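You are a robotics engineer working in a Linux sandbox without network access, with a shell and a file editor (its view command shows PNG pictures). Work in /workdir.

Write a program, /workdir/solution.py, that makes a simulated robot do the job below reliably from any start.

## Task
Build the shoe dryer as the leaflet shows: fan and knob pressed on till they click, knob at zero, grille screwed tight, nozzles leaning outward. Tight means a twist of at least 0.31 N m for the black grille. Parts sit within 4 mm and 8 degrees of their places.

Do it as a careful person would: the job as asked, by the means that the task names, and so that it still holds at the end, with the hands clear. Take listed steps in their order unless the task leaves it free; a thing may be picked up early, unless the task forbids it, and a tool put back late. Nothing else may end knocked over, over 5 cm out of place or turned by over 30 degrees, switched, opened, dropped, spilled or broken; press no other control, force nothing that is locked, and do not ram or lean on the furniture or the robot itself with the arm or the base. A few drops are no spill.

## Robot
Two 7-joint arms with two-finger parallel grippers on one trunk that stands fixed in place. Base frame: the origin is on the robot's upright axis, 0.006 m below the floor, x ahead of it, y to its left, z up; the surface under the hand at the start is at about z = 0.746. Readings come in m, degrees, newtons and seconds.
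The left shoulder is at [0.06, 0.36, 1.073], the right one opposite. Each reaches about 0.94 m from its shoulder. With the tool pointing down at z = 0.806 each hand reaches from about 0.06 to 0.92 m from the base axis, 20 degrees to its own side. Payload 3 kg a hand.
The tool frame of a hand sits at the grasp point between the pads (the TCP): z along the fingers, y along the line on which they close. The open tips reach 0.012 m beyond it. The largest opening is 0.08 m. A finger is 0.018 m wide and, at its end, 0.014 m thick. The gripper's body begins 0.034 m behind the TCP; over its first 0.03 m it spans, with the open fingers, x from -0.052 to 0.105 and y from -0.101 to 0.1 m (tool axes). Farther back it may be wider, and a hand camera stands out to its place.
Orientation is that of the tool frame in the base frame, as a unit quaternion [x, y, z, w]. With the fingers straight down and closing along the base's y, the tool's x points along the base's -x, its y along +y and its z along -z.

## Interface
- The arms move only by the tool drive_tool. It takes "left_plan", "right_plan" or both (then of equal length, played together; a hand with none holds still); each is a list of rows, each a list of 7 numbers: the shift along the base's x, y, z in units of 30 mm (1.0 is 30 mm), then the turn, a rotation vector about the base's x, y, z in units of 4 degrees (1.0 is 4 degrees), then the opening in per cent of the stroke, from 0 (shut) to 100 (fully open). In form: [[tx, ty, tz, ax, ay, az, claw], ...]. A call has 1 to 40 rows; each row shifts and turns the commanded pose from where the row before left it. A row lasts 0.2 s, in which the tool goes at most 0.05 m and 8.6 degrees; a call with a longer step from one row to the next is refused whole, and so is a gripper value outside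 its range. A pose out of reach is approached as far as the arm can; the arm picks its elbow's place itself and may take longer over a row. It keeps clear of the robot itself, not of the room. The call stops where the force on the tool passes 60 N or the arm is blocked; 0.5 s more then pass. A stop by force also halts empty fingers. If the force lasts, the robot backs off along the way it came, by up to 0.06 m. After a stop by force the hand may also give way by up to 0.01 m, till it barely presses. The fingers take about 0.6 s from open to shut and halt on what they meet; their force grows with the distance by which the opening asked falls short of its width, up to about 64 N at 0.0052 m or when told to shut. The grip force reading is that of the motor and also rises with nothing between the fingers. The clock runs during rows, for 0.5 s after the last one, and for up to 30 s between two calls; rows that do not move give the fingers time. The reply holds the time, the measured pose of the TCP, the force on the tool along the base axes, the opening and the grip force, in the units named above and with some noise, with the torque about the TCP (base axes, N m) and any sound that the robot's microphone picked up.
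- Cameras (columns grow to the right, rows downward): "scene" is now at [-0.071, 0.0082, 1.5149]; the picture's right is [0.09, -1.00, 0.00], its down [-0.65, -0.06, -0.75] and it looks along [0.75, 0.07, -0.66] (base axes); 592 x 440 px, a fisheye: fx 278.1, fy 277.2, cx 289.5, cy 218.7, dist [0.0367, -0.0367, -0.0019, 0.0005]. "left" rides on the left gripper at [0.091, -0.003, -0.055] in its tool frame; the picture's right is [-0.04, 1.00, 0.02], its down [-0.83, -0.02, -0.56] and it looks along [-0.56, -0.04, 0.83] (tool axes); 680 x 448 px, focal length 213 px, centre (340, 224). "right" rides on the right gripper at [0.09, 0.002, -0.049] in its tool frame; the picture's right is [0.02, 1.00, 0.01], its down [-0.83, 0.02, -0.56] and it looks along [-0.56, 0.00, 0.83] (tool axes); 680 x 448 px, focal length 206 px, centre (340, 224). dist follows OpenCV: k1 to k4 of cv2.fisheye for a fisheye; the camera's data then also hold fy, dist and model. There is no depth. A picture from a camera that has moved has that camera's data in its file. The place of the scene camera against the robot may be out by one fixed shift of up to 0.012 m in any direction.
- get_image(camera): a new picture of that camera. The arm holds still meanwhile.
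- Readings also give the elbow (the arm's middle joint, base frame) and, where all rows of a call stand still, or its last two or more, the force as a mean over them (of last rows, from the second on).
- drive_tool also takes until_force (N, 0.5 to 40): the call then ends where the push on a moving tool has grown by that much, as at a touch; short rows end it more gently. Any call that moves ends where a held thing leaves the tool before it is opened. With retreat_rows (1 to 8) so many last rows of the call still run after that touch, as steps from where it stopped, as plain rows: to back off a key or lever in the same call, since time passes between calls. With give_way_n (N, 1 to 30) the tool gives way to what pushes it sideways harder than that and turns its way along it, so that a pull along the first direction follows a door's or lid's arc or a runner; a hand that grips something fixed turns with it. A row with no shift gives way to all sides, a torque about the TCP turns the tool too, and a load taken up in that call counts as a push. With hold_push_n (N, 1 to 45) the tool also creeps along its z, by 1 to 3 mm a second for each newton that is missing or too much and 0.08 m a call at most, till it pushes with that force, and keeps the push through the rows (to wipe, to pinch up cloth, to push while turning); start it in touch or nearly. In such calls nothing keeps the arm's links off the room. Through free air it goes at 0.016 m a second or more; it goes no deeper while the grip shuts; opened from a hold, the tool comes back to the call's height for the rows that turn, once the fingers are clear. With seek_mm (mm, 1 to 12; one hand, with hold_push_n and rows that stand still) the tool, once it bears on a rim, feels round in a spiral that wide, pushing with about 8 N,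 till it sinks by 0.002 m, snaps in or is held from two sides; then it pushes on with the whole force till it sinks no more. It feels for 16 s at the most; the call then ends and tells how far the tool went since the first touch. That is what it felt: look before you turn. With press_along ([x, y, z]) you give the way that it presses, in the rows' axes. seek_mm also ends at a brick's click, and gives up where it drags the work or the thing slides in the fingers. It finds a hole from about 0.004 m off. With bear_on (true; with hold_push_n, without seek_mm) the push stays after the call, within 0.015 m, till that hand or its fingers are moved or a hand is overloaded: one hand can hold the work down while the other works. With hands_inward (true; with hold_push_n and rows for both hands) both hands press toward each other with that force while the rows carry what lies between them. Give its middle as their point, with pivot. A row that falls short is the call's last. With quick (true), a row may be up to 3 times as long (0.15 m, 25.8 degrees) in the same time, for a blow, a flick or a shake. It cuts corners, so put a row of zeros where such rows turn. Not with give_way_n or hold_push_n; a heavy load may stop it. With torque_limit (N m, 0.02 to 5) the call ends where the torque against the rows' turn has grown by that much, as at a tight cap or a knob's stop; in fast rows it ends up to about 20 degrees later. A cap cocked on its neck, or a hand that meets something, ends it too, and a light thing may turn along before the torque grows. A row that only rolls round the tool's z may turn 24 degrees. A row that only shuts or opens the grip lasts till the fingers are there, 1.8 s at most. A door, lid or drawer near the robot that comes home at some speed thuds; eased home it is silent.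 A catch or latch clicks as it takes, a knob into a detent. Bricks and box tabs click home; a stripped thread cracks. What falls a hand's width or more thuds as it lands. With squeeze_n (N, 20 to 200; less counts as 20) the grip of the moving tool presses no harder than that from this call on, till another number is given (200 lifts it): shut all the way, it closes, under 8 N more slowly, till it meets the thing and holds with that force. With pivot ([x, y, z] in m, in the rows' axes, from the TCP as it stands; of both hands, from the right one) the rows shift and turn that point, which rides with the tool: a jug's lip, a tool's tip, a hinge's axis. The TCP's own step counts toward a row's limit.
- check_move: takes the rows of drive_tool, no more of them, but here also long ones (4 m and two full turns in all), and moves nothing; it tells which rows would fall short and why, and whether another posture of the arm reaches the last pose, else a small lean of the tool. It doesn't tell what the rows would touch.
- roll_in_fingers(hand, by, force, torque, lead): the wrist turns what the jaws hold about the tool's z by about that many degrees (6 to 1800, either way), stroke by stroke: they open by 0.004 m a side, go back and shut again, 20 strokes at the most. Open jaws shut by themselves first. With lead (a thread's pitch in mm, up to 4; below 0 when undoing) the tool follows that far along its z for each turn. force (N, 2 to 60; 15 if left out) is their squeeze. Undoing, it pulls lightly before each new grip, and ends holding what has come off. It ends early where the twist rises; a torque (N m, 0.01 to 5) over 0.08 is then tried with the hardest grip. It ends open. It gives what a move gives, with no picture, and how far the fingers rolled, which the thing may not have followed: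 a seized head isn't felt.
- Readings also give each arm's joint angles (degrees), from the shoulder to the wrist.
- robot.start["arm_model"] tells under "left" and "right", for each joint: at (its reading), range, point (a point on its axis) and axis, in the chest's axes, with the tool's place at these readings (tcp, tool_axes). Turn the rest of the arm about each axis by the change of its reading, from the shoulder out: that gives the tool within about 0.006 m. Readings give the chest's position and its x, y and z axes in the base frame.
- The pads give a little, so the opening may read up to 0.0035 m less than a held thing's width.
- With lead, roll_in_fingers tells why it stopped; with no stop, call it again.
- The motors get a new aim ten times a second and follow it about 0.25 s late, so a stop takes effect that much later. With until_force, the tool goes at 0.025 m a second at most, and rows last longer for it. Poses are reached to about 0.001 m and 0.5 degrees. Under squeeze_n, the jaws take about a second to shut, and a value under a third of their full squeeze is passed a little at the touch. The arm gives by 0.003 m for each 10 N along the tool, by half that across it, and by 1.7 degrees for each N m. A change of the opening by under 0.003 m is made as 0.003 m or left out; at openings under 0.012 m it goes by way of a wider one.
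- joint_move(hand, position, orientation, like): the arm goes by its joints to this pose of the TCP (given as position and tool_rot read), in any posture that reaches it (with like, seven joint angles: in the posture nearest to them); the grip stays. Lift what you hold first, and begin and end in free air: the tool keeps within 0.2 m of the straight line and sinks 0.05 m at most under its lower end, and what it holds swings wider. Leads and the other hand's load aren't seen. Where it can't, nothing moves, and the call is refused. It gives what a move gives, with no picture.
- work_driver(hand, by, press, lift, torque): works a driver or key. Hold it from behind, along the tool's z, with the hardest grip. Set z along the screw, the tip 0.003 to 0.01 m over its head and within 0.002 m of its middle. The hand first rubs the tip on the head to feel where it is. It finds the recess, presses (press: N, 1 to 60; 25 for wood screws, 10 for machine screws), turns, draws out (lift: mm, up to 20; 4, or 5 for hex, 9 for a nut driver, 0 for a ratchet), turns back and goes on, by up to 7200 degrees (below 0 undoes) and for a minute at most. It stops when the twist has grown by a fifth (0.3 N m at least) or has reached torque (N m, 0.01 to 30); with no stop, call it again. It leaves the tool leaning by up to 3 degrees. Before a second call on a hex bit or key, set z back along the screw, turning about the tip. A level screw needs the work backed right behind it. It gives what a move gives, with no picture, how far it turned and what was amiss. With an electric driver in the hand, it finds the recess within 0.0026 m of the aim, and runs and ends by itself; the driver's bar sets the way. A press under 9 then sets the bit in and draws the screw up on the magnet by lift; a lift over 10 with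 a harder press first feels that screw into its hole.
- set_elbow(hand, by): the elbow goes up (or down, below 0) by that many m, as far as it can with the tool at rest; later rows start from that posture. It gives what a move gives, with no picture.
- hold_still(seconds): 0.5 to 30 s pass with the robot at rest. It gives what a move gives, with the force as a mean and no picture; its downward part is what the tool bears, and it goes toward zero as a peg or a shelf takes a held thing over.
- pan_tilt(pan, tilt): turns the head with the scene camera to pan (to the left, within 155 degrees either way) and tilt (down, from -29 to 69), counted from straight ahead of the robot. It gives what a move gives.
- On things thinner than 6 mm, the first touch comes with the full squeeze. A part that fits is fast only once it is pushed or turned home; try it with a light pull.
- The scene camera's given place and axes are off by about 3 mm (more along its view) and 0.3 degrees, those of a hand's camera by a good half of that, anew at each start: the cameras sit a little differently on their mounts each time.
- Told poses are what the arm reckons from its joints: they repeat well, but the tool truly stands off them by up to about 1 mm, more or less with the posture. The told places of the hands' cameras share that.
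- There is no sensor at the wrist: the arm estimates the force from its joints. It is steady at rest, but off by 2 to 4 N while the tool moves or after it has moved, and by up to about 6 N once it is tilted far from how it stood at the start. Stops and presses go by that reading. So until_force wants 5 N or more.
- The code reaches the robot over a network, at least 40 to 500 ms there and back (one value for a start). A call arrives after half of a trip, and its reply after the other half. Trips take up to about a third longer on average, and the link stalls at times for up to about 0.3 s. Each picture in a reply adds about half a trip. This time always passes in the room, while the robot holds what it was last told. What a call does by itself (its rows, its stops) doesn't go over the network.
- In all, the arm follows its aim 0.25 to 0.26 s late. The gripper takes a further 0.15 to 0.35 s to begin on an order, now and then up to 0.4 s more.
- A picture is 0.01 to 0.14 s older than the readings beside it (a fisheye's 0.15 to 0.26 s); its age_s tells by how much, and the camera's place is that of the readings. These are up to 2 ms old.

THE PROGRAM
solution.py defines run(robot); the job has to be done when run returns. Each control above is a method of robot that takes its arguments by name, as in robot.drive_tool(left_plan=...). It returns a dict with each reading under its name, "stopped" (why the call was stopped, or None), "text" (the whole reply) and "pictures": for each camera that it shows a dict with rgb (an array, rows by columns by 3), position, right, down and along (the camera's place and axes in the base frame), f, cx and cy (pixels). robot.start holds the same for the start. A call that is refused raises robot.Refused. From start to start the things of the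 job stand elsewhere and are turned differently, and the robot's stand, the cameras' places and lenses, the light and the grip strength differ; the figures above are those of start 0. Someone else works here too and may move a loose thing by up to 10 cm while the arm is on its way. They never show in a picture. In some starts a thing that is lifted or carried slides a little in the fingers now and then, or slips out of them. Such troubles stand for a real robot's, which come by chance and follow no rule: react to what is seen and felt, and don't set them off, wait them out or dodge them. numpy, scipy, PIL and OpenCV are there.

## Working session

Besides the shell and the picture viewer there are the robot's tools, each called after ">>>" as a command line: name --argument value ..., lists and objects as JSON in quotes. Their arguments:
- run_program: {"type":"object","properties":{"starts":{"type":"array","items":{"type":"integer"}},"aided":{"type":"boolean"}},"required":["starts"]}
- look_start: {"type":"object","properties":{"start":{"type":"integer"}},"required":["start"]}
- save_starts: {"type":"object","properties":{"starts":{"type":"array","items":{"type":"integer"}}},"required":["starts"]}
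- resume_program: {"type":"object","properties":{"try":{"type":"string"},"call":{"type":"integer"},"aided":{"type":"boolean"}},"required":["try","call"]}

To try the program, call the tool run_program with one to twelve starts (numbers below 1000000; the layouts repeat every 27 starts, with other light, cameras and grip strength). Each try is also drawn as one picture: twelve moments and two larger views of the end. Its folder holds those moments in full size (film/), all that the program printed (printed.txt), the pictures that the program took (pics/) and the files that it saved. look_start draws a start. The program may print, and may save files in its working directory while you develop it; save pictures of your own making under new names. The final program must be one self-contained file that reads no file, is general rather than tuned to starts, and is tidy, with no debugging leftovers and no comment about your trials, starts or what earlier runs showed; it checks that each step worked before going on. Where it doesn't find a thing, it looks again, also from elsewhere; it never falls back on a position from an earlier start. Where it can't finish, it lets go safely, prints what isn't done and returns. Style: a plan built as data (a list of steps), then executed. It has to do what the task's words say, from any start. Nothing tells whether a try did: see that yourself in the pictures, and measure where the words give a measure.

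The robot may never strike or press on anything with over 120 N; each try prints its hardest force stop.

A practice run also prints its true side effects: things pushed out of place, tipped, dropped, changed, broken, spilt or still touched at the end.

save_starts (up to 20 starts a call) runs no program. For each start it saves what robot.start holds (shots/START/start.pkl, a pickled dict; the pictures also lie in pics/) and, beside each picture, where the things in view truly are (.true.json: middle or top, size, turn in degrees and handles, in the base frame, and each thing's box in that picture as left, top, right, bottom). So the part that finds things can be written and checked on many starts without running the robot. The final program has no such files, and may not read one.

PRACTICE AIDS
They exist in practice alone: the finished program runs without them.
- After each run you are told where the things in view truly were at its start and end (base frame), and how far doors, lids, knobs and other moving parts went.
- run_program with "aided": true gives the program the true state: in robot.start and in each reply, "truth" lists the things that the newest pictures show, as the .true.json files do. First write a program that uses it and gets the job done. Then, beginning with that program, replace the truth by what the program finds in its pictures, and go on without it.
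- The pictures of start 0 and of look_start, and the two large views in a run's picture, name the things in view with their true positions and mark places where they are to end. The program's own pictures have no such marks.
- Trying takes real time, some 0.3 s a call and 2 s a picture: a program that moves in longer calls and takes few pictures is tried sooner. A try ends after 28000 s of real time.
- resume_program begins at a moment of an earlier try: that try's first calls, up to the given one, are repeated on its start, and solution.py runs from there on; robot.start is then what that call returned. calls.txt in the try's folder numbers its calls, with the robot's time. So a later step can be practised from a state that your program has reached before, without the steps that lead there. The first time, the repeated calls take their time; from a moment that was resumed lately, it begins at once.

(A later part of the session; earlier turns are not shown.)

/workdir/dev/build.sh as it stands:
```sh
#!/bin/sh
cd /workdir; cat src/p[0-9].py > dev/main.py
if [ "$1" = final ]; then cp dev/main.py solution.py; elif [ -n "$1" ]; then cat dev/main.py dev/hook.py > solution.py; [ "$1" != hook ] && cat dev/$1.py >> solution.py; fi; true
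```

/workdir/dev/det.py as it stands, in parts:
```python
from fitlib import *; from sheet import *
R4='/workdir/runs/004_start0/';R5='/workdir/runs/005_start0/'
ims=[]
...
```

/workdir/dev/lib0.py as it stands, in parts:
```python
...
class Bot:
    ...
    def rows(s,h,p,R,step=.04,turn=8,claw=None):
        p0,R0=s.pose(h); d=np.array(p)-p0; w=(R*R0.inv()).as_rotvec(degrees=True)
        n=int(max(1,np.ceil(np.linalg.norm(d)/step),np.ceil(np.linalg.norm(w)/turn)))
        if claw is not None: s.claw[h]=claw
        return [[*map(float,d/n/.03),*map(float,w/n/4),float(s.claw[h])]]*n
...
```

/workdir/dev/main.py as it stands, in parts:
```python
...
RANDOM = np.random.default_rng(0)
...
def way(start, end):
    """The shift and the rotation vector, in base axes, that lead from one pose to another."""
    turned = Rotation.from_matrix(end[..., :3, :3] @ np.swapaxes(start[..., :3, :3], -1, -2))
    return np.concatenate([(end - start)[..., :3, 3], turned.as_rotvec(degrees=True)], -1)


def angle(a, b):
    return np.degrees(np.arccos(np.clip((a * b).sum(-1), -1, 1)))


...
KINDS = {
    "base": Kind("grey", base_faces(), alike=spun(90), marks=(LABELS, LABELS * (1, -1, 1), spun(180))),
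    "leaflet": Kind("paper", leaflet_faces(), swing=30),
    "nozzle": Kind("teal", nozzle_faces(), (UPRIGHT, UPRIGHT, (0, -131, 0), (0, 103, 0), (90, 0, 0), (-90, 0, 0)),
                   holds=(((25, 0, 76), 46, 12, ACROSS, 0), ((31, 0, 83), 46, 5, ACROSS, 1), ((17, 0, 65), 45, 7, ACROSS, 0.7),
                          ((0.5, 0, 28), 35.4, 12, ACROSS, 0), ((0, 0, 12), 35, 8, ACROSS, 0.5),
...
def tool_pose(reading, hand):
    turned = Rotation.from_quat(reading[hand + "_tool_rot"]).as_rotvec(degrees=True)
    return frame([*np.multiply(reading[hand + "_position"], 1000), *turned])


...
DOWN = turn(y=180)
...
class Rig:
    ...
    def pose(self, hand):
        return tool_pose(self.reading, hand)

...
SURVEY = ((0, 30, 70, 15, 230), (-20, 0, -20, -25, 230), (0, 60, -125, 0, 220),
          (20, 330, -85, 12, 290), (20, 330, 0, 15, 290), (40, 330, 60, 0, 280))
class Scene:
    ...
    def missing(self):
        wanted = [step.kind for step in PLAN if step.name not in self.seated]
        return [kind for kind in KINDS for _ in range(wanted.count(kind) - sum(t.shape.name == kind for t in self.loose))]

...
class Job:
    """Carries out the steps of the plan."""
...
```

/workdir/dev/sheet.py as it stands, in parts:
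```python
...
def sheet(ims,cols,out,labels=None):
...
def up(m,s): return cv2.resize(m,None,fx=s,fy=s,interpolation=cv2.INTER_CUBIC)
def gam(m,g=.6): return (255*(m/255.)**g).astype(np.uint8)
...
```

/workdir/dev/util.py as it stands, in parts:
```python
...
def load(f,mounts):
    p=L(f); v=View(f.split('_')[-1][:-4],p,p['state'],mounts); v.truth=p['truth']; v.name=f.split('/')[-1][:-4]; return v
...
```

```bash
cd /workdir && cat dev/sheet.py dev/truths.py; cat solution.py | head -80; ls runs/012_start2 runs/012_start2/pics | head -60; cat shots/10/pics/*left*.true.json | head -c 2500
```

```text
import sys,pickle,numpy as np,cv2
def sheet(ims,cols,out,labels=None):
    h=max(i.shape[0] for i in ims); w=max(i.shape[1] for i in ims)
    rows=(len(ims)+cols-1)//cols
    W=np.zeros((rows*h,cols*w,3),np.uint8)
    for k,m in enumerate(ims):
        if m.ndim==2: m=np.dstack([m]*3)
        y,x=k//cols*h,k%cols*w
        W[y:y+m.shape[0],x:x+m.shape[1]]=m
        if labels: cv2.putText(W,str(labels[k]),(x+3,y+14),0,.5,(255,255,0),1)
    cv2.imwrite('/workdir/view/'+out+'.png',W[...,::-1])
def up(m,s): return cv2.resize(m,None,fx=s,fy=s,interpolation=cv2.INTER_CUBIC)
def gam(m,g=.6): return (255*(m/255.)**g).astype(np.uint8)
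def L(f): return pickle.load(open(f,'rb'))
import json,glob,sys
def truth(s):
    out={}
    for c in ('scene','left','right'):
        for t in json.load(open(f'/workdir/shots/{s}/pics/000_{c}.true.json'))['things']:
            out[(t['name'],tuple(t['centre']))]=t
    return [out[k] for k in sorted(out)]
if __name__=='__main__':
    for s in sys.argv[1:]:
        print('--',s)
        for t in truth(s):
            print(t['name'],t['centre'],t['size'],t['yaw'],t['tilt'],t['foot_top_z'],{k:v for k,v in t.items() if k not in('name','centre','size','yaw','tilt','foot_top_z','box')})
import numpy as np, pickle, cv2
from scipy.spatial.transform import Rotation as Rot
DOWN=Rot.from_quat([0,1,0,0])
def Rz(a): return Rot.from_euler('z',a,degrees=True)
def Ry(a): return Rot.from_euler('y',a,degrees=True)
def Rx(a): return Rot.from_euler('x',a,degrees=True)
class Bot:
    def __init__(s,robot):
        s.r=robot; s.last=robot.start; s.claw={h:100*min(1,robot.start[h+'_gripper_width']/.08) for h in('left','right')}; s.n=0
        s.truth={}
    def pose(s,h): return np.array(s.last[h+'_position']),Rot.from_quat(s.last[h+'_tool_rot'])
    def rows(s,h,p,R,step=.04,turn=8,claw=None):
        p0,R0=s.pose(h); d=np.array(p)-p0; w=(R*R0.inv()).as_rotvec(degrees=True)
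        n=int(max(1,np.ceil(np.linalg.norm(d)/step),np.ceil(np.linalg.norm(w)/turn)))
        if claw is not None: s.claw[h]=claw
        return [[*map(float,d/n/.03),*map(float,w/n/4),float(s.claw[h])]]*n
    def drive(s,h,rows,**k):
        s.last=s.r.drive_tool(**{h+'_plan':rows},**k); return s.last
    def move(s,h,p,R=None,step=.04,turn=8,claw=None,**k):
        if R is None: R=s.pose(h)[1]
        rows=s.rows(h,p,R,step,turn,claw)
        for i in range(0,len(rows),40):
            o=s.drive(h,rows[i:i+40],**k)
            if o['stopped']: print('STOP',o['stopped']); break
        return o
    def shot(s,c,name=None):
        o=s.r.get_image(camera=c); p=o['pictures'][c]
        s.n+=1
        pickle.dump(dict(p,truth=o.get('truth'),state={k:v for k,v in s.last.items() if k not in('pictures','truth','arm_model')}),open(f'{name or s.n}_{c}.pkl','wb'))
        return p
    def look(s,h,target,R,dist):
        cam=np.array([.09,0,-.052]); al=np.array([-.56,0,.83])
        return s.move(h,np.array(target)-R.apply(cam+al*dist),R)
class Arm:
    def __init__(self, model, chest):
        self.at = np.radians(model["at"]); self.low, self.high = np.radians(model["range"]).T
        self.point = np.array(model["point"])@chest[:3,:3].T+chest[:3,3]
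        self.axis = np.array(model["axis"])@chest[:3,:3].T
        self.axis /= np.linalg.norm(self.axis,axis=1,keepdims=True)
        T=np.eye(4); T[:3,:3]=Rot.from_matrix(np.array(model['tool_axes']).T).as_matrix(); T[:3,3]=model['tcp']; self.tool=chest@T
        self.K=np.zeros((7,4,4))
        for K,a,p in zip(self.K,self.axis,self.point):
            K[:3,:3]=np.cross(np.eye(3),a); K[:3,3]=np.cross(p,a)
        self.K2=self.K@self.K
    def links(self,q):
        d=(q-self.at)[...,None,None]
        M=np.eye(4)+np.sin(d)*self.K+(1-np.cos(d))*self.K2
        for j in range(1,7): M[...,j,:,:]=M[...,j-1,:,:]@M[...,j,:,:]
        return M
    def fk(self,q): return self.links(q)[...,6,:,:]@self.tool
    def ik(self,T):
        n=len(T); q=np.tile(np.radians([0,20,0,100,0,60,-45]),(n,1)); free=[0,1,3,4,5,6]
        d=T[:,:3,3]-.2*T[:,:3,2]-self.point[0]; q[:,0]=np.arctan2(d[:,1],d[:,0])*self.axis[0,2]
        rel=self.fk(q)[:,:3,:3].transpose(0,2,1)@T[:,:3,:3]
        q[:,6]+=np.arctan2(rel[:,1,0]-rel[:,0,1],rel[:,0,0]+rel[:,1,1])*np.sign(self.axis[6]@self.tool[:3,2])
        for it in range(20):
            M=self.links(q); F=M[:,6]@self.tool
            e=np.concatenate([T[:,:3,3]-F[:,:3,3],.15*np.cross(F[:,:3,:3],T[:,:3,:3],axis=1).sum(2)],1)
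            a=np.einsum('njab,jb->nja',M[...,:3,:3],self.axis); p=np.einsum('njab,jb->nja',M[...,:3,:3],self.point)+M[...,:3,3]
            J=np.concatenate([np.cross(a,F[:,None,:3,3]-p),.3*a],2)[:,free]
            s=np.linalg.solve(J@J.transpose(0,2,1)+2e-4*np.eye(6),J@e[...,None])[...,0]
            q[:,free]+=s/np.maximum(1,abs(s).max(1,keepdims=True)/.5)
            q[:,3]=np.maximum(q[:,3],np.radians(32))
        mid=(self.low+self.high)/2; q=(q-mid+np.pi)%(2*np.pi)-np.pi+mid
        ok=(np.linalg.norm(e,axis=1)<5e-4)&(q>self.low+.05).all(1)&(q<self.high-.05).all(1)
        return q,ok
def arms(start):
    C=np.eye(4); C[:3,:3]=np.array(start['chest axes']).T; C[:3,3]=start['chest position']
    return {h:Arm(start['arm_model'][h],C) for h in('left','right')}
def TT(p,R):
    T=np.eye(4); T[:3,:3]=R.as_matrix(); T[:3,3]=p; return T
class X(Bot):
    def __init__(s,robot):
        super().__init__(robot); s.A=arms(robot.start) if 'arm_model' in robot.start else None
    def say(s,h,tag):
        o=s.last
        extra=[l for l in o['text'].split('\n') if not l.startswith(('time_s','left_','right_','chest','head')) and 'joints allow' not in l]
        p,R=s.pose(h)
        print(tag,'t%.0f'%o['time_s'],np.round((p-getattr(s,'ref',0))*1000,1),(R*DOWN.inv()).as_rotvec(degrees=True).round(1),'F',o[h+'_contact_force'],'T',o[h+'_torque'],'w',o[h+'_gripper_width'],o[h+'_gripper_force'],extra)
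    def grip(s,h,c,**k):
runs/012_start2:
A_left.pkl
A_right.pkl
B_left.pkl
B_right.pkl
C_left.pkl
C_right.pkl
D_left.pkl
D_right.pkl
E_left.pkl
E_right.pkl
O_left.pkl
O_right.pkl
S_scene.pkl
calls.txt
film
film.png
pics
printed.txt
solution.py

runs/012_start2/pics:
000_left.json
000_left.png
000_right.json
000_right.png
000_scene.json
000_scene.png
003_left.json
003_left.png
004_right.json
004_right.png
008_left.json
008_left.png
011_left.json
011_left.png
013_left.json
013_left.png
016_left.json
016_left.png
018_left.json
018_left.png
022_right.json
022_right.png
025_right.json
025_right.png
027_right.json
027_right.png
030_right.json
030_right.png
032_right.json
032_right.png
036_scene.json
036_scene.png
{"time_s": 0.0, "things": [{"name": "shoe dryer base", "centre": [0.702, 0.073, 0.784], "size": [0.222, 0.203, 0.076], "yaw": -89.0, "tilt": 0, "foot_top_z": [0.747, 0.822], "box": [158, 139, 312, 249]}, {"name": "short black duct", "centre": [0.739, -0.191, 0.791], "size": [0.035, 0.026, 0.074], "yaw": 92.0, "tilt": 0, "foot_top_z": [0.754, 0.828], "box": [78, 207, 139, 237]}, {"name": "teal nozzle", "centre": [0.809, 0.446, 0.802], "size": [0.067, 0.043, 0.095], "yaw": -3.0, "tilt": 0, "foot_top_z": [0.754, 0.85], "box": [414, 221, 445, 270]}, {"name": "short black duct", "centre": [0.772, -0.256, 0.791], "size": [0.035, 0.026, 0.074], "yaw": -69.0, "tilt": 0, "foot_top_z": [0.754, 0.828], "box": [52, 231, 99, 254]}, {"name": "teal nozzle", "centre": [0.694, 0.418, 0.802], "size": [0.067, 0.043, 0.095], "yaw": -155.0, "tilt": 0, "foot_top_z": [0.754, 0.85], "box": [412, 182, 449, 207]}, {"name": "long white duct", "centre": [0.83, -0.211, 0.819], "size": [0.035, 0.026, 0.129], "yaw": 77.0, "tilt": 0, "foot_top_z": [0.754, 0.883], "box": [64, 245, 150, 298]}, {"name":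 "teal nozzle", "centre": [0.804, 0.28, 0.802], "size": [0.067, 0.043, 0.095], "yaw": -91.0, "tilt": 0, "foot_top_z": [0.755, 0.85], "box": [340, 227, 369, 264]}, {"name": "long white duct", "centre": [0.744, -0.121, 0.811], "size": [0.035, 0.026, 0.129], "yaw": -133.0, "tilt": 0, "foot_top_z": [0.747, 0.876], "box": [92, 205, 177, 257]}, {"name": "teal nozzle", "centre": [0.727, 0.282, 0.802], "size": [0.067, 0.043, 0.095], "yaw": -91.0, "tilt": 0, "foot_top_z": [0.755, 0.85], "box": [341, 196, 372, 231]}, {"name": "yellow charcoal cartridge", "centre": [0.756, -0.325, 0.777], "size": [0.024, 0.024, 0.046], "yaw": -20.0, "tilt": 0, "foot_top_z": [0.754, 0.8], "box": [30, 216, 72, 238]}, {"name": "yellow charcoal cartridge", "centre": [0.609, -0.31, 0.777], "size": [0.024, 0.024, 0.046], "yaw": -88.0, "tilt": 0, "foot_top_z": [0.754, 0.8], "box": [0, 139, 24, 156]}, {"name": "blue filter", "centre": [0.533, 0.426, 0.761], "size": [0.084, 0.084, 0.014], "yaw": -146.0, "tilt": 0, "foot_top_z": [0.754, 0.768], "box": [418, 63, 470, 123]}, {"name": "white fan wheel", "centre": [0.633, -0.208, 0.766], "size": [0.074, 0.074, 0.025], "yaw": -88.0, "tilt": 0, "foot_top_z": [0.754, 0.779], "box": [54, 138, 112, 182]}, {"name": "black grille", "centre": [0.596, 0.295, 0.77], "size": [0.098, 0.098, 0.031], "yaw": 152.0, "tilt": 0, "foot_top_z": [0.754, 0.786], "box": [337, 104, 394, 166]}, {"name": "ora
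```

View /workdir/start0/pics/000_scene.png

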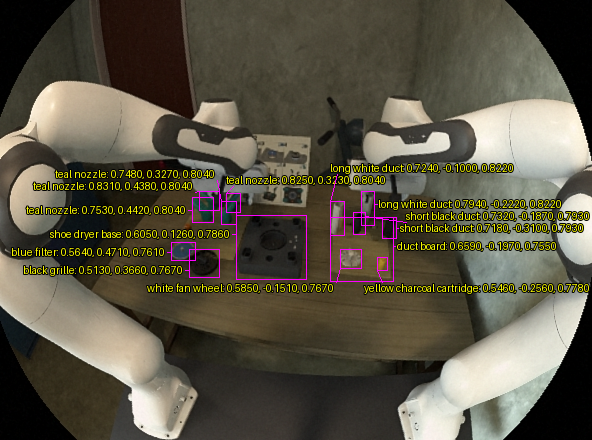

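```bash
cd /workdir && cat > dev/hook.py <<'EOF'


# ---- dev hook
import pickle as _pk, time as _tm, sys as _sys, traceback as _tb, os as _os
np.set_printoptions(suppress=True, linewidth=200, precision=1)
class _H:
    n = 0; log = None; rec = None; truth = []; job = None; t = 0; resume = None
def _P(*a):
    if _H.log is None: _H.log = open('log.txt', 'w')
    print(*a, file=_H.log, flush=True)
def _tn(n): return {'long duct': 'long white', 'short duct': 'short black', 'nozzle': 'teal nozzle'}.get(n, n)
def _err(t):
    c = [x for x in _H.truth or [] if _tn(t.shape.name) in x['name']]
    if not c: return ''
    x = min(c, key=lambda x: norm(np.array(x['centre']) * 1000 - t.middle))
    yaw = np.degrees(np.arctan2(t.pose[1, 0], t.pose[0, 0])); per = {'fan': 30, 'filter': 1e-3, 'cartridge': 1e-3, 'grille': 180, 'long duct': 180, 'short duct': 180}.get(t.shape.name, 360)
    return 'err %s yaw %.0f tilt %.1f/%d' % (t.middle - np.array(x['centre']) * 1000, (yaw - x['yaw'] + per / 2) % per - per / 2, angle(t.pose[:3, 2], np.array([0, 0, 1])), x['tilt'])
class _Rec:
    def __init__(s, robot):
        s.r = robot; s.start = robot.start; s.Refused = robot.Refused; s.f = open('rec.pkl', 'wb'); _pk.dump((_H.n, 'start', {}, dict(robot.start)), s.f)
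    def __getattr__(s, name):
        def f(**k):
            st = [fr.name for fr in _tb.extract_stack()[:-2] if not fr.name.startswith(('_', '<')) and fr.name not in ('play', 'run', 'carry_out', 'main')]
            try: o = getattr(s.r, name)(**k)
            except s.Refused as e:
                _H.n += 1; _P(_H.n, 'REFUSED', name, e); _pk.dump((_H.n, name, k, str(e)), s.f); raise
            _H.n += 1; _pk.dump((_H.n, name, k, dict(o)), s.f); s.f.flush()
            if name == 'get_image': _H.truth = o.get('truth'); _P(' ', _H.n, 'img', k['camera'], '/'.join(st[-3:])); return o
            h = k.get('hand') or ('left' if 'left_plan' in k else 'right'); rows = np.array(k.get(h + '_plan', [[0] * 7]))
            if h + '_position' not in o: _P(' ', _H.n, name, o['text']); return o
            _H.t = o['time_s']; T = tool_pose(o, h)
            extra = [l for l in o['text'].split('\n') if l and not l.startswith(('time_s', 'left_', 'right_', 'chest', 'head')) and 'joints allow' not in l]
            _P(' ', _H.n, 't%.0f' % _H.t, h[0].upper(), '/'.join(st[-3:]), name[:5] * (name != 'drive_tool'), len(rows), rows[:, :3].sum(0) * 30, *[f'{a}={b}' for a, b in k.items() if 'plan' not in a and a != 'press_along'],
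               '->', T[:3, 3], 'F', np.array(o[h + '_contact_force']), 'Tz', o[h + '_torque'][2], 'w%.1f' % (o[h + '_gripper_width'] * 1000), *[e[:130] for e in extra])
            return o
        return f
def _wrap(cls, name, before=None, after=None):
    if not hasattr(cls, name): return
    old = getattr(cls, name)
    def _f(self, *a, **k):
        c = before(self, *a, **k) if before else None
        r = old(self, *a, **k)
        if after: after(self, r, c, *a, **k)
        return r
    setattr(cls, name, _f)
_lk = likeness
def likeness(thing, views, others):
    r = _lk(thing, views, others); _H.last = r
    if _sys._getframe(1).f_code.co_name not in ('<genexpr>', 'best_of'): _P('      like', thing.shape.name, r and round(float(r), 2), _err(thing))
    return r
def _snap(self, step, setbacks):
    _H.job = self; robot = self.rig.robot; self.rig.robot = None; g = self.grips; self.grips = {}
    _pk.dump(_plain((self, RANDOM.bit_generator.state)), open(f'snap{_H.n}.pkl', 'wb')); self.rig.robot = robot; self.grips = g
    _P('== STEP', step.name, setbacks, 'call', _H.n, 't', _H.t, 'cpu %.0f' % _tm.process_time())
def _plain(o, memo=None):
    import io
    class P(_pk.Pickler):
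        def persistent_id(s, x):
            if isinstance(x, type) and globals().get(x.__name__) is x and x.__module__ == Job.__module__: return ('cls', x.__name__)
            if isinstance(x, Kind): return ('kind', [k for k in KINDS if KINDS[k] is x][0])
    b = io.BytesIO(); P(b).dump(o); return b.getvalue()
def _restore(path):
    import io
    class U(_pk.Unpickler):
        def persistent_load(s, p): return globals()[p[1]] if p[0] == 'cls' else KINDS[p[1]]
    job, state = U(io.BytesIO(_pk.load(open(path, 'rb')))).load(); RANDOM.bit_generator.state = state
    return job
_wrap(Job, 'prepare', _snap)
def _route(self, r, c, step, *a, **k):
    if r: _P('  ROUTE', r[0].shape.name, r[0].middle, *['%s %s g%d lean%.0f' % (m.action, m.hand, m.grip, angle((m.place @ self.grips[r[0].shape.name].poses[m.grip])[:3, 2], DOWN[:3, 2])) for m in r[1]])
_wrap(Job, 'route', None, _route)
_wrap(Job, 'follow_held', lambda s, *a, **k: s.held.pose.copy(), lambda s, r, c, *a, **k: _P('      held moved', way(c, s.held.pose)))
_wrap(Scene, 'follow_base', lambda s, *a, **k: s.base.pose.copy(), lambda s, r, c, *a, **k: _P('      base moved', way(c, s.base.pose), r))
_wrap(Scene, 'search', None, lambda s, r, c, shape, *a, **k: _P('      search', shape.name, r and (r.middle, _err(r))))
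_wrap(Scene, 'survey', None, lambda s, r, c: _P('  SURVEY scale %.4f table %.1f' % (s.base.shape.scale, s.table), *[way(np.eye(4), m) for m in s.rig.mounts.values()], s.missing()))
_print = print
def print(*a, **k):
    if 'file' not in k: _P('!!', *a); _print('[%d]' % _H.n, *a)
    else: _print(*a, **k)
_run = run
def run(robot):
    if _H.resume:
        _H.n = int(_H.resume.split('snap')[1][:-4]); job = _restore(_H.resume); init = Job.__init__
        def again(self, r):
            init(self, r); fresh = self.__dict__.copy(); self.__dict__.update(job.__dict__)
            for part in ('rig', 'scene'):
                for key, v in fresh[part].__dict__.items(): getattr(self, part).__dict__.setdefault(key, v)
            self.rig.robot = r
        Job.__init__ = again
    _run(_Rec(robot))
    print('time', _H.t, 'cpu %.0f' % _tm.process_time())
EOF
dev/build.sh hook && python -c "import solution" && ls
```

```text
dev
pics
runs
shots
solution.py
src
start0
view
```

>>> run_program --starts '[10]' --aided true

```text
start 10: the program ran to its end; ended at 603 s after 406 calls; force stops 0; side effects: none; picture: runs/013_start10/film.png
truly, at the start (base frame, m): shoe dryer base middle [0.702, 0.073, 0.784], turned -89.0 degrees; short black duct middle [0.739, -0.191, 0.791], turned 92.0 degrees; teal nozzle middle [0.809, 0.446, 0.802], turned -3.0 degrees; short black duct middle [0.772, -0.256, 0.791], turned -69.0 degrees; teal nozzle middle [0.694, 0.418, 0.802], turned -155.0 degrees; long white duct middle [0.83, -0.211, 0.819], turned 77.0 degrees; teal nozzle middle [0.804, 0.28, 0.802], turned -91.0 degrees; long white duct middle [0.744, -0.121, 0.811], turned -133.0 degrees; teal nozzle middle [0.727, 0.282, 0.802], turned -91.0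 degrees; yellow charcoal cartridge middle [0.756, -0.325, 0.777], turned -20.0 degrees; yellow charcoal cartridge middle [0.609, -0.31, 0.777], turned -88.0 degrees; blue filter middle [0.533, 0.426, 0.761], turned -146.0 degrees; white fan wheel middle [0.633, -0.208, 0.766], turned -88.0 degrees; black grille middle [0.596, 0.295, 0.77], turned 152.0 degrees; orange timer knob middle [0.606, 0.387, 0.762], turned -24.0 degrees; nozzle board middle [0.681, 0.339, 0.756], turned -91.0 degrees
truly, at the end (base frame, m): shoe dryer base middle [0.702, 0.073, 0.784], turned -89.0 degrees; short black duct middle [0.739, -0.191, 0.791], turned 92.0 degrees; teal nozzle middle [0.809, 0.446, 0.802], turned -3.0 degrees; short black duct middle [0.772, -0.256, 0.791], turned -69.0 degrees; teal nozzle middle [0.694, 0.418, 0.802], turned -155.0 degrees; long white duct middle [0.83, -0.211, 0.819], turned 77.0 degrees; teal nozzle middle [0.804, 0.28, 0.802], turned -91.0 degrees; long white duct middle [0.744, -0.121, 0.811], turned -133.0 degrees; teal nozzle middle [0.727, 0.282, 0.802], turned -91.0 degrees; yellow charcoal cartridge middle [0.756, -0.325, 0.777], turned -20.0 degrees; yellow charcoal cartridge middle [0.609, -0.31, 0.777], turned -88.0 degrees; blue filter middle [0.533, 0.426, 0.761], turned -146.0 degrees; white fan wheel middle [0.502, 0.154, 0.759], turned -92.0 degrees; black grille middle [0.596, 0.295, 0.77], turned 152.0 degrees; orange timer knob middle [0.606, 0.387, 0.762], turned -24.0 degrees
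[57] fan: the part does not sit in the fingers as it should
[92] fan: the part does not sit in the fingers as it should
[131] fan: the part does not sit in the fingers as it should
[168] fan: the part does not sit in the fingers as it should
[206] fan: the part does not sit in the fingers as it should
[244] fan: the part does not sit in the fingers as it should
[281] fan: the part does not sit in the fingers as it should
[317] fan: the part does not sit in the fingers as it should
[354] fan: the part does not sit in the fingers as it should
[398] fan: the part does not sit in the fingers as it should
[406] Not done: fan, filter, grille, knob, first cartridge, second cartridge, first long duct, second long duct, first high nozzle, second high nozzle, first short duct, second short duct, first low nozzle, second low nozzle
[406] time 602.7 cpu 46
```

```bash
cd /workdir && awk '/STEP fan 2/{exit} {print}' runs/013_start10/log.txt | cut -c1-210
```

```text
== STEP fan 0 call 0 t 0 cpu 0
  1 t1 L survey/overview/drive  1 [ 0.   0.  14.1] -> [ 648.3  226.4 1100.5] F [ 0.2  0.2 -0.3] Tz 0.08 w80.0
  2 t2 R survey/overview/drive  1 [0. 0. 0.] -> [ 549.7 -237.4 1100.7] F [0.2 0.2 1.3] Tz 0.0 w80.0
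  3 t5 L fly/travel/drive  5 [-168.3   -6.4   30.9] -> [ 480.7  219.7 1130.6] F [0.4 0.4 0.4] Tz 0.03 w80.0
  4 t6 R fly/travel/drive  3 [-69.6  17.4  29.3] -> [ 480.3 -220.  1129.4] F [2.5 0.5 1. ] Tz 0.12 w80.0
  5 img left survey/overview/look
  6 img right survey/overview/look
      search base (array([704.4,  77.3, 783.6]), 'err [ 2.4  4.3 -0.4] yaw -1 tilt 0.0/0')
      search leaflet (array([965.1, 304.8, 889.2]), '')
  7 t9 R fly/travel/drive  5 [-140.3 -110.   -34.8] -> [ 339.4 -329.6 1094.6] F [1.5 0.8 0.8] Tz 0.1 w80.0
  8 t10 R travel/reach/drive  1 [ 0.6 -0.4 -4.6] -> [ 340.4 -330.8 1091.2] F [1.2 1.2 2.2] Tz 0.06 w80.0
  9 t13 L fly/travel/drive  9 [ 201.8 -172.6 -153.7] -> [681.8  48.4 977.2] F [1.3 0.5 1. ] Tz 0.03 w80.0
  10 t15 L travel/reach/drive  1 [ 0.5 -1.3 -9.8] -> [683.   45.8 967.8] F [0.5 0.6 0.7] Tz -0.02 w80.0
  11 img left survey/look_at/look
  12 t19 L fly/travel/drive  13 [  5.3  32.5 -14.1] -> [687.9  78.4 953.8] F [ 0.7 -0.7 -0.4] Tz 0.04 w80.0
  13 img left survey/look_at/look
  14 t22 L fly/travel/drive  14 [14.8 54.7 11.4] -> [702.3 133.  965.3] F [ 0.9 -0.6  0.7] Tz 0.02 w80.0
  15 img left survey/look_at/look
  16 t25 L fly/travel/drive  9 [ 15.1 330.1  63.6] -> [ 716.9  462.7 1029.5] F [ 1.7 -1.4 -0.5] Tz -0.05 w80.0
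  17 img left survey/look_at/look
  18 t29 L fly/travel/drive  11 [-69.3 -59.6  -3.8] -> [ 648.   404.  1024.6] F [2.2 0.7 2.2] Tz -0.06 w80.0
  19 img left survey/look_at/look
  20 t31 L fly/travel/drive  8 [94.7 -0.9  1.1] -> [ 742.2  402.9 1026.4] F [ 0.3 -0.1  0.7] Tz 0.06 w80.0
  21 img left survey/look_at/look
  22 t35 L fly/travel/drive  12 [-402.2  -72.9   69. ] -> [ 340.5  329.8 1094.5] F [0.8 0.  0.8] Tz 0.12 w80.0
  23 t36 L travel/reach/drive  1 [-0.5  0.2 -4.5] -> [ 340.   329.7 1090.5] F [1.4 0.6 2. ] Tz 0.1 w80.0
  24 t40 R fly/travel/drive  17 [341.9 429.4 -94.6] -> [682.4  98.5 996.4] F [ 2.6 -1.9  1.8] Tz 0.05 w80.0
  25 t41 R travel/reach/drive  1 [-0.1  0.5 -9. ] -> [681.7  99.8 987.5] F [ 1.2 -1.2  1.6] Tz 0.0 w80.0
  26 img right survey/look_at/look
  27 t44 R fly/travel/drive  13 [-50.5 -86.7 -32.8] -> [631.3  12.9 954.6] F [-0.6  0.5  0.9] Tz 0.1 w80.0
  28 img right survey/look_at/look
  29 t48 R fly/travel/drive  14 [71.4  0.2 10.6] -> [702.7  12.9 964.8] F [ 1.1 -0.7  0. ] Tz 0.12 w80.0
  30 img right survey/look_at/look
  31 t51 R fly/travel/drive  9 [  14.7 -329.9   64.1] -> [ 716.6 -315.7 1028.6] F [ 2.7 -0.2  1.2] Tz 0.21 w80.0
  32 img right survey/look_at/look
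  33 t54 R fly/travel/drive  11 [-69.   58.8  -3.1] -> [ 648.5 -258.2 1025.4] F [ 2.2 -1.1  2.2] Tz 0.13 w80.0
  34 img right survey/look_at/look
  35 t57 R fly/travel/drive  8 [94.2  1.3  0.3] -> [ 742.2 -256.3 1026.3] F [-0.2  0.5  2.1] Tz 0.0 w80.0
  36 img right survey/look_at/look
      search nozzle (array([807.8, 446.7, 802.3]), 'err [-1.2  0.7  0.3] yaw 0 tilt 0.0/0')
      search nozzle (array([725.8, 282.4, 803.2]), 'err [-1.2  0.4  1.2] yaw -1 tilt 1.5/0')
      search nozzle (array([803.4, 280.9, 802.8]), 'err [-0.6  0.9  0.8] yaw -0 tilt 0.0/0')
      search nozzle (array([693.8, 418.1, 802.3]), 'err [-0.2  0.1  0.3] yaw -0 tilt 0.0/0')
      search filter (array([531.5, 425.8, 762.4]), 'err [-1.5 -0.2  1.4] yaw 0 tilt 0.0/0')
      search knob (array([604.4, 386.9, 762.9]), 'err [-1.6 -0.1  0.9] yaw 1 tilt 0.0/0')
      search fan (array([ 632.9, -207.9,  766.7]), 'err [-0.1  0.1  0.7] yaw 3 tilt 0.0/0')
      search long duct (array([ 743.9, -121.5,  811.7]), 'err [-0.1 -0.5  0.7] yaw 0 tilt 0.0/0')
      search long duct (array([ 830.2, -210.7,  818.9]), 'err [ 0.2  0.3 -0.1] yaw 1 tilt 0.0/0')
      search grille (array([594.7, 295.4, 769.9]), 'err [-1.3  0.4 -0.1] yaw 0 tilt 0.0/0')
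      search short duct (array([ 739. , -190.9,  791.3]), 'err [-0.   0.1  0.3] yaw -0 tilt 0.0/0')
      search short duct (array([ 771.9, -256.3,  791.2]), 'err [-0.1 -0.3  0.2] yaw 1 tilt 0.0/0')
      search cartridge (array([ 756. , -325.3,  776.7]), 'err [-0.  -0.3 -0.3] yaw 0 tilt 0.0/0')
      search cartridge (array([ 608.7, -310.5,  777.3]), 'err [-0.3 -0.5  0.3] yaw 0 tilt 0.0/0')
  SURVEY scale 0.9242 table 746.5 [ 0.9  2.  -2.5 -0.1  0.2 -0.1] [-0.4 -2.3  1.  -0.1 -0.2 -0.2] []
  ROUTE fan [ 632.9 -207.9  766.7] pick right g105 lean0 insert right g105 lean0
  37 t85 R pick/travel/drive  12 [-109.3   48.4 -201.1] -> [ 632.9 -207.8  825.4] F [2.8 0.6 1.3] Tz 0.03 w25.8
  38 t86 R travel/reach/drive  1 [  0.   -0.1 -11.2] -> [ 632.9 -208.1  812.9] F [ 2.5 -0.3  2.7] Tz 0.13 w25.8
  39 img right pick/look
      like fan 0.56 err [ 0.5 -0.2  0.4] yaw 2 tilt 0.2/0
  40 t87 R pick/reach/drive  1 [  0.6  -0.2 -15.7] -> [ 633.7 -208.   797.9] F [ 1.3 -0.9 -0.2] Tz 0.08 w25.8
  41 t88 R pick/reach/drive  1 [-0.2 -0.3 -0.7] -> [ 633.9 -208.6  797.2] F [ 2.6 -0.2  0.9] Tz -0.02 w25.8
  42 t89 R pick/reach/drive  1 [-0.4  0.3 -0. ] -> [ 633.9 -208.6  797. ] F [ 2.8 -1.5  1.2] Tz 0.0 w25.8
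  43 t90 R pick/lower/drive  4 [ -0.4   0.3 -16.7] until_force=6 -> [ 633.2 -208.4  780.9] F [2.3 0.6 0.7] Tz 0.11 w25.8
  44 img right pick/look
      like fan 0.43 err [ 0.6 -0.2  0.5] yaw 2 tilt 0.4/0
  45 t91 R pick/reach/drive  1 [ 0.5  0.1 -0.5] -> [ 632.9 -208.4  779.8] F [2.  0.9 0.4] Tz 0.14 w25.8
  46 t92 R pick/reach/drive  1 [0.8 0.1 0.6] -> [ 633.7 -207.9  779.9] F [ 1.8 -0.8  0. ] Tz 0.1 w25.8
  47 t93 R pick/reach/drive  1 [-0.  -0.4  0.5] -> [ 634.5 -208.9  781.5] F [ 0.  -1.2 -0.1] Tz 0.06 w25.8
  48 t94 R pick/close_on/grip  1 [0. 0. 0.] -> [ 634.4 -208.8  781.4] F [ 0.  -1.1 -0.1] Tz 0.05 w14.4
  49 t96 R pick/drive  3 [ 0.  0. 20.] -> [ 633.7 -208.8  801. ] F [ 1.7  0.9 -1.4] Tz -0.04 w14.4
  50 img right pick/look
      like fan 0.41 err [0.6 0.2 0.1] yaw 2 tilt 0.6/0
      like fan 0.41 err [0.6 0.2 0. ] yaw 2 tilt 0.7/0
      held moved [-0.2 -0.9 -0.   0.3  0.4  0.1]
  51 t99 R carry/travel/drive  12 [ 68.4 281.8  61.9] -> [702.3  73.6 862.7] F [ 2.5 -0.5  0.5] Tz 0.12 w14.4
  52 t100 R travel/reach/drive  2 [ -0.2  -0.6 -31.4] -> [702.2  72.4 831.5] F [1.6 0.2 1.8] Tz 0.1 w14.4
  53 img right insert/look
      like fan 0.57 err [ 0.5 -0.2 -0.1] yaw 3 tilt 1.0/1
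      like fan 0.57 err [ 0.4 -0.3  0.1] yaw 3 tilt 1.3/1
      held moved [ 0.6  0.3 -0.4 -0.1 -0.9 -0.3]
      like base 0.63 err [ 0.5 -0.2  2.1] yaw -0 tilt 0.1/0
      base moved [ 0.4 -0.3  0.3 -0.   0.   0. ] True
  54 t102 R insert/reach/drive  2 [  1.3   0.1 -18.2] -> [704.   72.2 813.4] F [ 2.7 -0.3  1.2] Tz 0.15 w14.4
  55 t103 R insert/reach/drive  1 [-0.5  0.3 -0.1] -> [703.5  73.3 813.3] F [ 2.6 -0.6  1.5] Tz 0.16 w14.4
  56 t104 R insert/reach/drive  1 [ 0.  -0.8  0. ] -> [703.5  72.  813.2] F [0.9 0.1 0.1] Tz 0.08 w14.4
  57 img right insert/look
      like fan 0.13 err [ 2.2 -0.9 -0.2] yaw 2 tilt 0.6/0
      like fan 0.15 err [ 3.8 -0.4 -1.5] yaw 2 tilt 0.5/0
!! fan: the part does not sit in the fingers as it should
== STEP fan 1 call 57 t 103.7 cpu 27
  58 t105 R carry/travel/drive  2 [-0.  -0.  49.8] -> [703.1  72.1 862.6] F [ 1.8  0.4 -1.3] Tz -0.07 w14.4
  59 t108 R carry/travel/drive  7 [-199.4   81.2  -58.7] -> [504.3 153.3 804.4] F [ 2.4 -0.7 -0.2] Tz 0.08 w14.4
  60 t110 R let_go/lower/drive  9 [ -0.6  -0.  -40.9] until_force=6 -> [503.5 153.3 773.8] F [-0.3 -1.4  0.3] Tz 0.0 w14.4 stopped in row 9 (right hand): the force on the tool changed by as much as was asked; t
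  61 t111 R let_go/unload/push  3 [0. 0. 0.] hold_push_n=2 -> [503.5 153.2 773.8] F [3.2 0.4 0.7] Tz 0.06 w14.4
  62 t113 R let_go/release/grip  1 [0. 0. 0.] -> [503.4 153.3 773.8] F [3.2 0.4 0.6] Tz 0.06 w24.3
  63 t114 R let_go/release/drive  3 [ 0.  0. 33.] -> [503.5 153.3 806.3] F [ 0.7  0.1 -0.7] Tz 0.01 w24.3
  64 t116 R fly/travel/drive  6 [  0.    0.  127.4] -> [503.4 153.3 934.1] F [ 0.7  1.7 -0.4] Tz -0.1 w24.3
  65 t120 R fly/travel/drive  16 [-163.4 -483.3  158.1] -> [ 339.8 -330.4 1090.9] F [2.7 0.4 0.5] Tz 0.1 w24.3
  66 t123 L fly/travel/drive  13 [ 168.9 -118.4  -63.6] -> [ 508.4  211.5 1027.1] F [ 1.1 -0.1  1.9] Tz 0.03 w80.0
  67 t124 L travel/reach/drive  1 [ 0.8 -0.5 -6.7] -> [ 509.9  210.6 1020.3] F [1.1 0.  1. ] Tz 0.04 w80.0
  68 img left look_around/look_at/look
  69 t128 L fly/travel/drive  10 [-61.  -37.    0.1] -> [ 448.4  174.4 1020.1] F [ 1.2  0.6 -0.8] Tz 0.06 w80.0
  70 img left look_around/look_at/look
  71 t131 L fly/travel/drive  10 [ 20.9 -68.6   0.3] -> [ 470.1  105.9 1021. ] F [-0.6  0.3 -0.8] Tz -0.17 w80.0
  72 img left look_around/look_at/look
      like base 0.59 err [0.1 1.1 1.6] yaw -0 tilt 0.1/0
      base moved [-0.5  1.3 -0.5  0.   0.   0.1] True
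      like grille 0.44 err [-1.5  0.8 -0.9] yaw 0 tilt 0.6/0
      search fan (array([501.4, 154.3, 759. ]), 'err [-0.6  0.3  0. ] yaw 3 tilt 0.0/0')
  ROUTE fan [501.4 154.3 759. ] pick right g135 lean0 insert right g135 lean0
  73 t134 L fly/travel/drive  8 [-130.1  224.1   69.4] -> [ 339.4  329.1 1090.2] F [ 0.2 -0.2  0.8] Tz 0.13 w80.0
  74 t138 R pick/travel/drive  17 [ 161.5  483.8 -272.2] -> [501.7 154.4 820.5] F [ 1.7 -1.3  1.6] Tz 0.12 w24.3
  75 t139 R travel/reach/drive  1 [ -0.3  -0.1 -14. ] -> [500.5 153.7 805.5] F [ 1.6 -0.4  0.8] Tz 0.13 w24.3
  76 img right pick/look
      like fan 0.57 err [ 0.9 -0.7 -0.2] yaw 3 tilt 0.1/0
  77 t141 R pick/reach/drive  1 [  2.4  -0.4 -16. ] -> [503.1 153.7 790.3] F [ 0.6 -0.7  1.9] Tz 0.16 w24.3
  78 t142 R pick/reach/drive  1 [-0.2 -0.4 -0.8] -> [503.  152.3 789. ] F [0.6 0.2 1.7] Tz 0.15 w24.3
  79 t142 R pick/reach/drive  1 [-0.1  1.   0.5] -> [503.2 153.7 790.1] F [ 2.2 -1.1  0.1] Tz -0.05 w24.3
  80 t144 R pick/lower/drive  4 [ -0.3  -0.4 -17.4] until_force=6 -> [502.8 153.6 772.6] F [ 2.3 -0.8  1.9] Tz 0.17 w24.3
  81 img right pick/look
      like fan 0.52 err [ 0.9 -0.6 -0.1] yaw 3 tilt 0.5/0
  82 t145 R pick/reach/drive  1 [ 0.3 -0.2  0.2] -> [502.9 153.7 773. ] F [1.3 0.4 0.9] Tz 0.12 w24.3
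  83 t146 R pick/close_on/grip  1 [0. 0. 0.] -> [502.9 153.6 772.8] F [1.2 0.4 1. ] Tz 0.12 w14.4
  84 t148 R pick/drive  3 [ 0.  0. 20.] -> [502.8 153.1 792.3] F [ 2.1 -0.6 -2.3] Tz -0.04 w14.4
  85 img right pick/look
      like fan 0.58 err [ 0.8  0.1 -0.2] yaw 3 tilt 0.1/0
      like fan 0.58 err [ 0.9  0.1 -0.3] yaw 3 tilt 0.4/0
      held moved [-0.2  0.3 -0.3 -0.1 -0.5 -0. ]
  86 t151 R carry/travel/drive  8 [199.2 -79.   69.1] -> [701.8  73.5 861.8] F [ 2.  -0.1  0.6] Tz 0.11 w14.4
  87 t152 R travel/reach/drive  2 [  0.2   0.6 -32. ] -> [702.1  75.1 829.4] F [ 1.6 -0.8  1. ] Tz -0.06 w14.4
  88 img right insert/look
      like fan 0.57 err [ 0.4 -0.8 -0.1] yaw 3 tilt 0.2/0
      like fan 0.59 err [ 0.3 -0.7  0.1] yaw 3 tilt 0.7/0
      held moved [ 0.7  0.2 -0.   0.  -0.2 -0.2]
      like base 0.62 err [ 0.4 -0.1  1.9] yaw -0 tilt 0.1/0
      base moved [ 0.3 -1.2  0.3 -0.   0.  -0.1] True
  89 t153 R insert/reach/drive  2 [  1.1  -2.4 -17.3] -> [703.5  72.7 812.3] F [ 2.  -0.7  2.3] Tz 0.1 w14.4
  90 t154 R insert/reach/drive  1 [-0.3  0.  -0.2] -> [703.2  73.1 812.3] F [ 1.9 -0.4  0.6] Tz 0.07 w14.4
  91 t155 R insert/reach/drive  1 [ 0.  -0.4 -0.2] -> [703.5  71.8 812.2] F [ 1.8 -0.1 -0.1] Tz 0.13 w14.4
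  92 img right insert/look
      like fan 0.13 err [ 1.  -0.1 -0.2] yaw 2 tilt 1.8/0
      like fan 0.14 err [ 1.1 -0.1 -0.5] yaw 2 tilt 2.8/0
!! fan: the part does not sit in the fingers as it should
```

```bash
cd /workdir && cat > dev/v.py <<'EOF'
"""v.py RUN CALL... : contact sheet of pictures; -z crop zoom"""
import sys,glob,cv2,numpy as np
from sheet import *
a=sys.argv[1:]; z='-z' in a; a=[x for x in a if x!='-z']; ims=[]; lab=[]
for x in a:
    if '_' in x: d=glob.glob('/workdir/runs/'+x.replace('_','_start'))[0]; continue
    f=glob.glob(f'{d}/pics/{int(x):03d}_*.png')[0]; m=gam(cv2.imread(f)[...,::-1],.75)
    ims.append(up(m[130:370,200:480],2) if z else m); lab.append(x)
sheet(ims,min(len(ims),3 if z else 2),'a',lab)
EOF
cd dev && python v.py 013_10 44 50 53 57
```

```text
Traceback (most recent call last):
  File "/workdir/dev/v.py", line 7, in <module>
    f=glob.glob(f'{d}/pics/{int(x):03d}_*.png')[0]; m=gam(cv2.imread(f)[...,::-1],.75)
      ~~~~~~~~~~~~~~~~~~~~~~~~~~~~~~~~~~~~~~~~~^^^
IndexError: list index out of range
```

View /workdir/view/a.png

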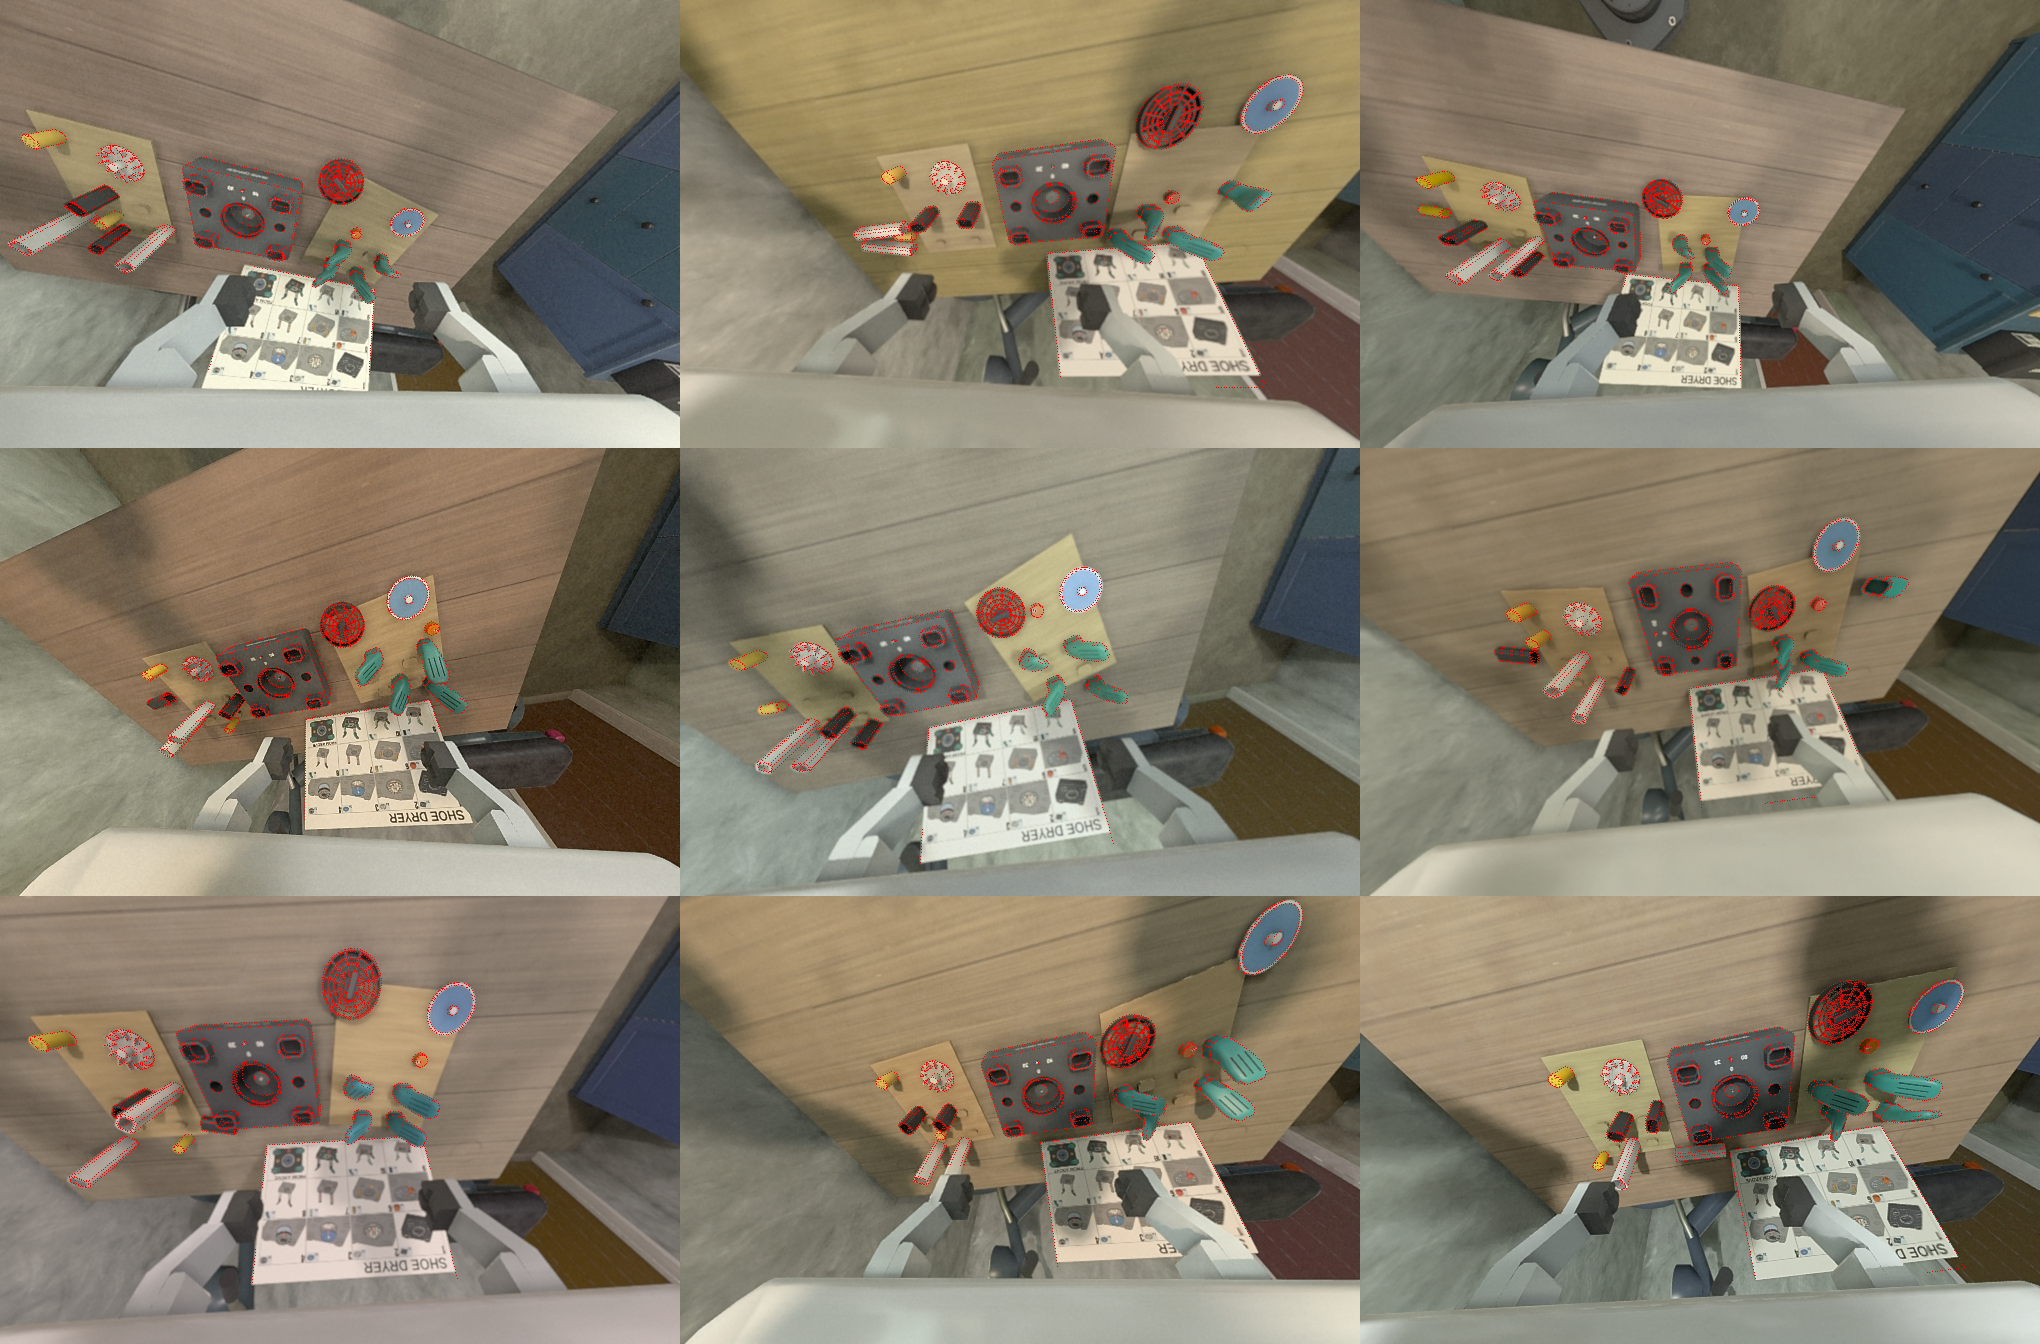

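```bash
cd /workdir && ls runs/013_start10/pics | tr '\n' ' ' | cut -c1-600; cat >> dev/sheet.py <<'EOF'
def rundir(x):
    import glob
    return sorted(glob.glob('/workdir/runs/'+x.replace('_','_start')))[-1]
def records(x,upto=1e9):
    f=open(rundir(x)+'/rec.pkl','rb'); out={}; state={}
    while 1:
        try: n,name,k,o=pickle.load(f)
        except Exception: break
        if n>upto: break
        if isinstance(o,dict): state={**state,**o}
        out[n]=(name,k,o,state)
    return out
EOF
cat > dev/v.py <<'EOF'
"""v.py RUN CALL... : contact sheet of pictures; -z crop zoom"""
import sys,glob,cv2,numpy as np
from sheet import *
a=sys.argv[1:]; z='-z' in a; a=[x for x in a if x!='-z']; ims=[]; lab=[]
for x in a:
    if '_' in x: R=records(x); continue
    name,k,o,_=R[int(x)]; m=gam(np.asarray(o['pictures'][k['camera']]['rgb']),.75)
    ims.append(up(m[130:370,200:480],2) if z else m); lab.append(x)
sheet(ims,min(len(ims),3 if z else 2),'a',lab)
EOF
cd dev && python v.py 013_10 44 50 53 57
```

```text
000_left.json 000_left.png 000_right.json 000_right.png 000_scene.json 000_scene.png 006_left.json 006_left.png 007_right.json 007_right.png 013_left.json 013_left.png 016_left.json 016_left.png 018_left.json 018_left.png 021_left.json 021_left.png 023_left.json 023_left.png 026_left.json 026_left.png 032_right.json 032_right.png 034_right.json 034_right.png 037_right.json 037_right.png 039_right.json 039_right.png 042_right.json 042_right.png 044_right.json 044_right.png 048_right.json 048_right.png 054_right.json 054_right.png 061_right.json 061_right.png 064_right.json 064_right.png 069_rig
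```

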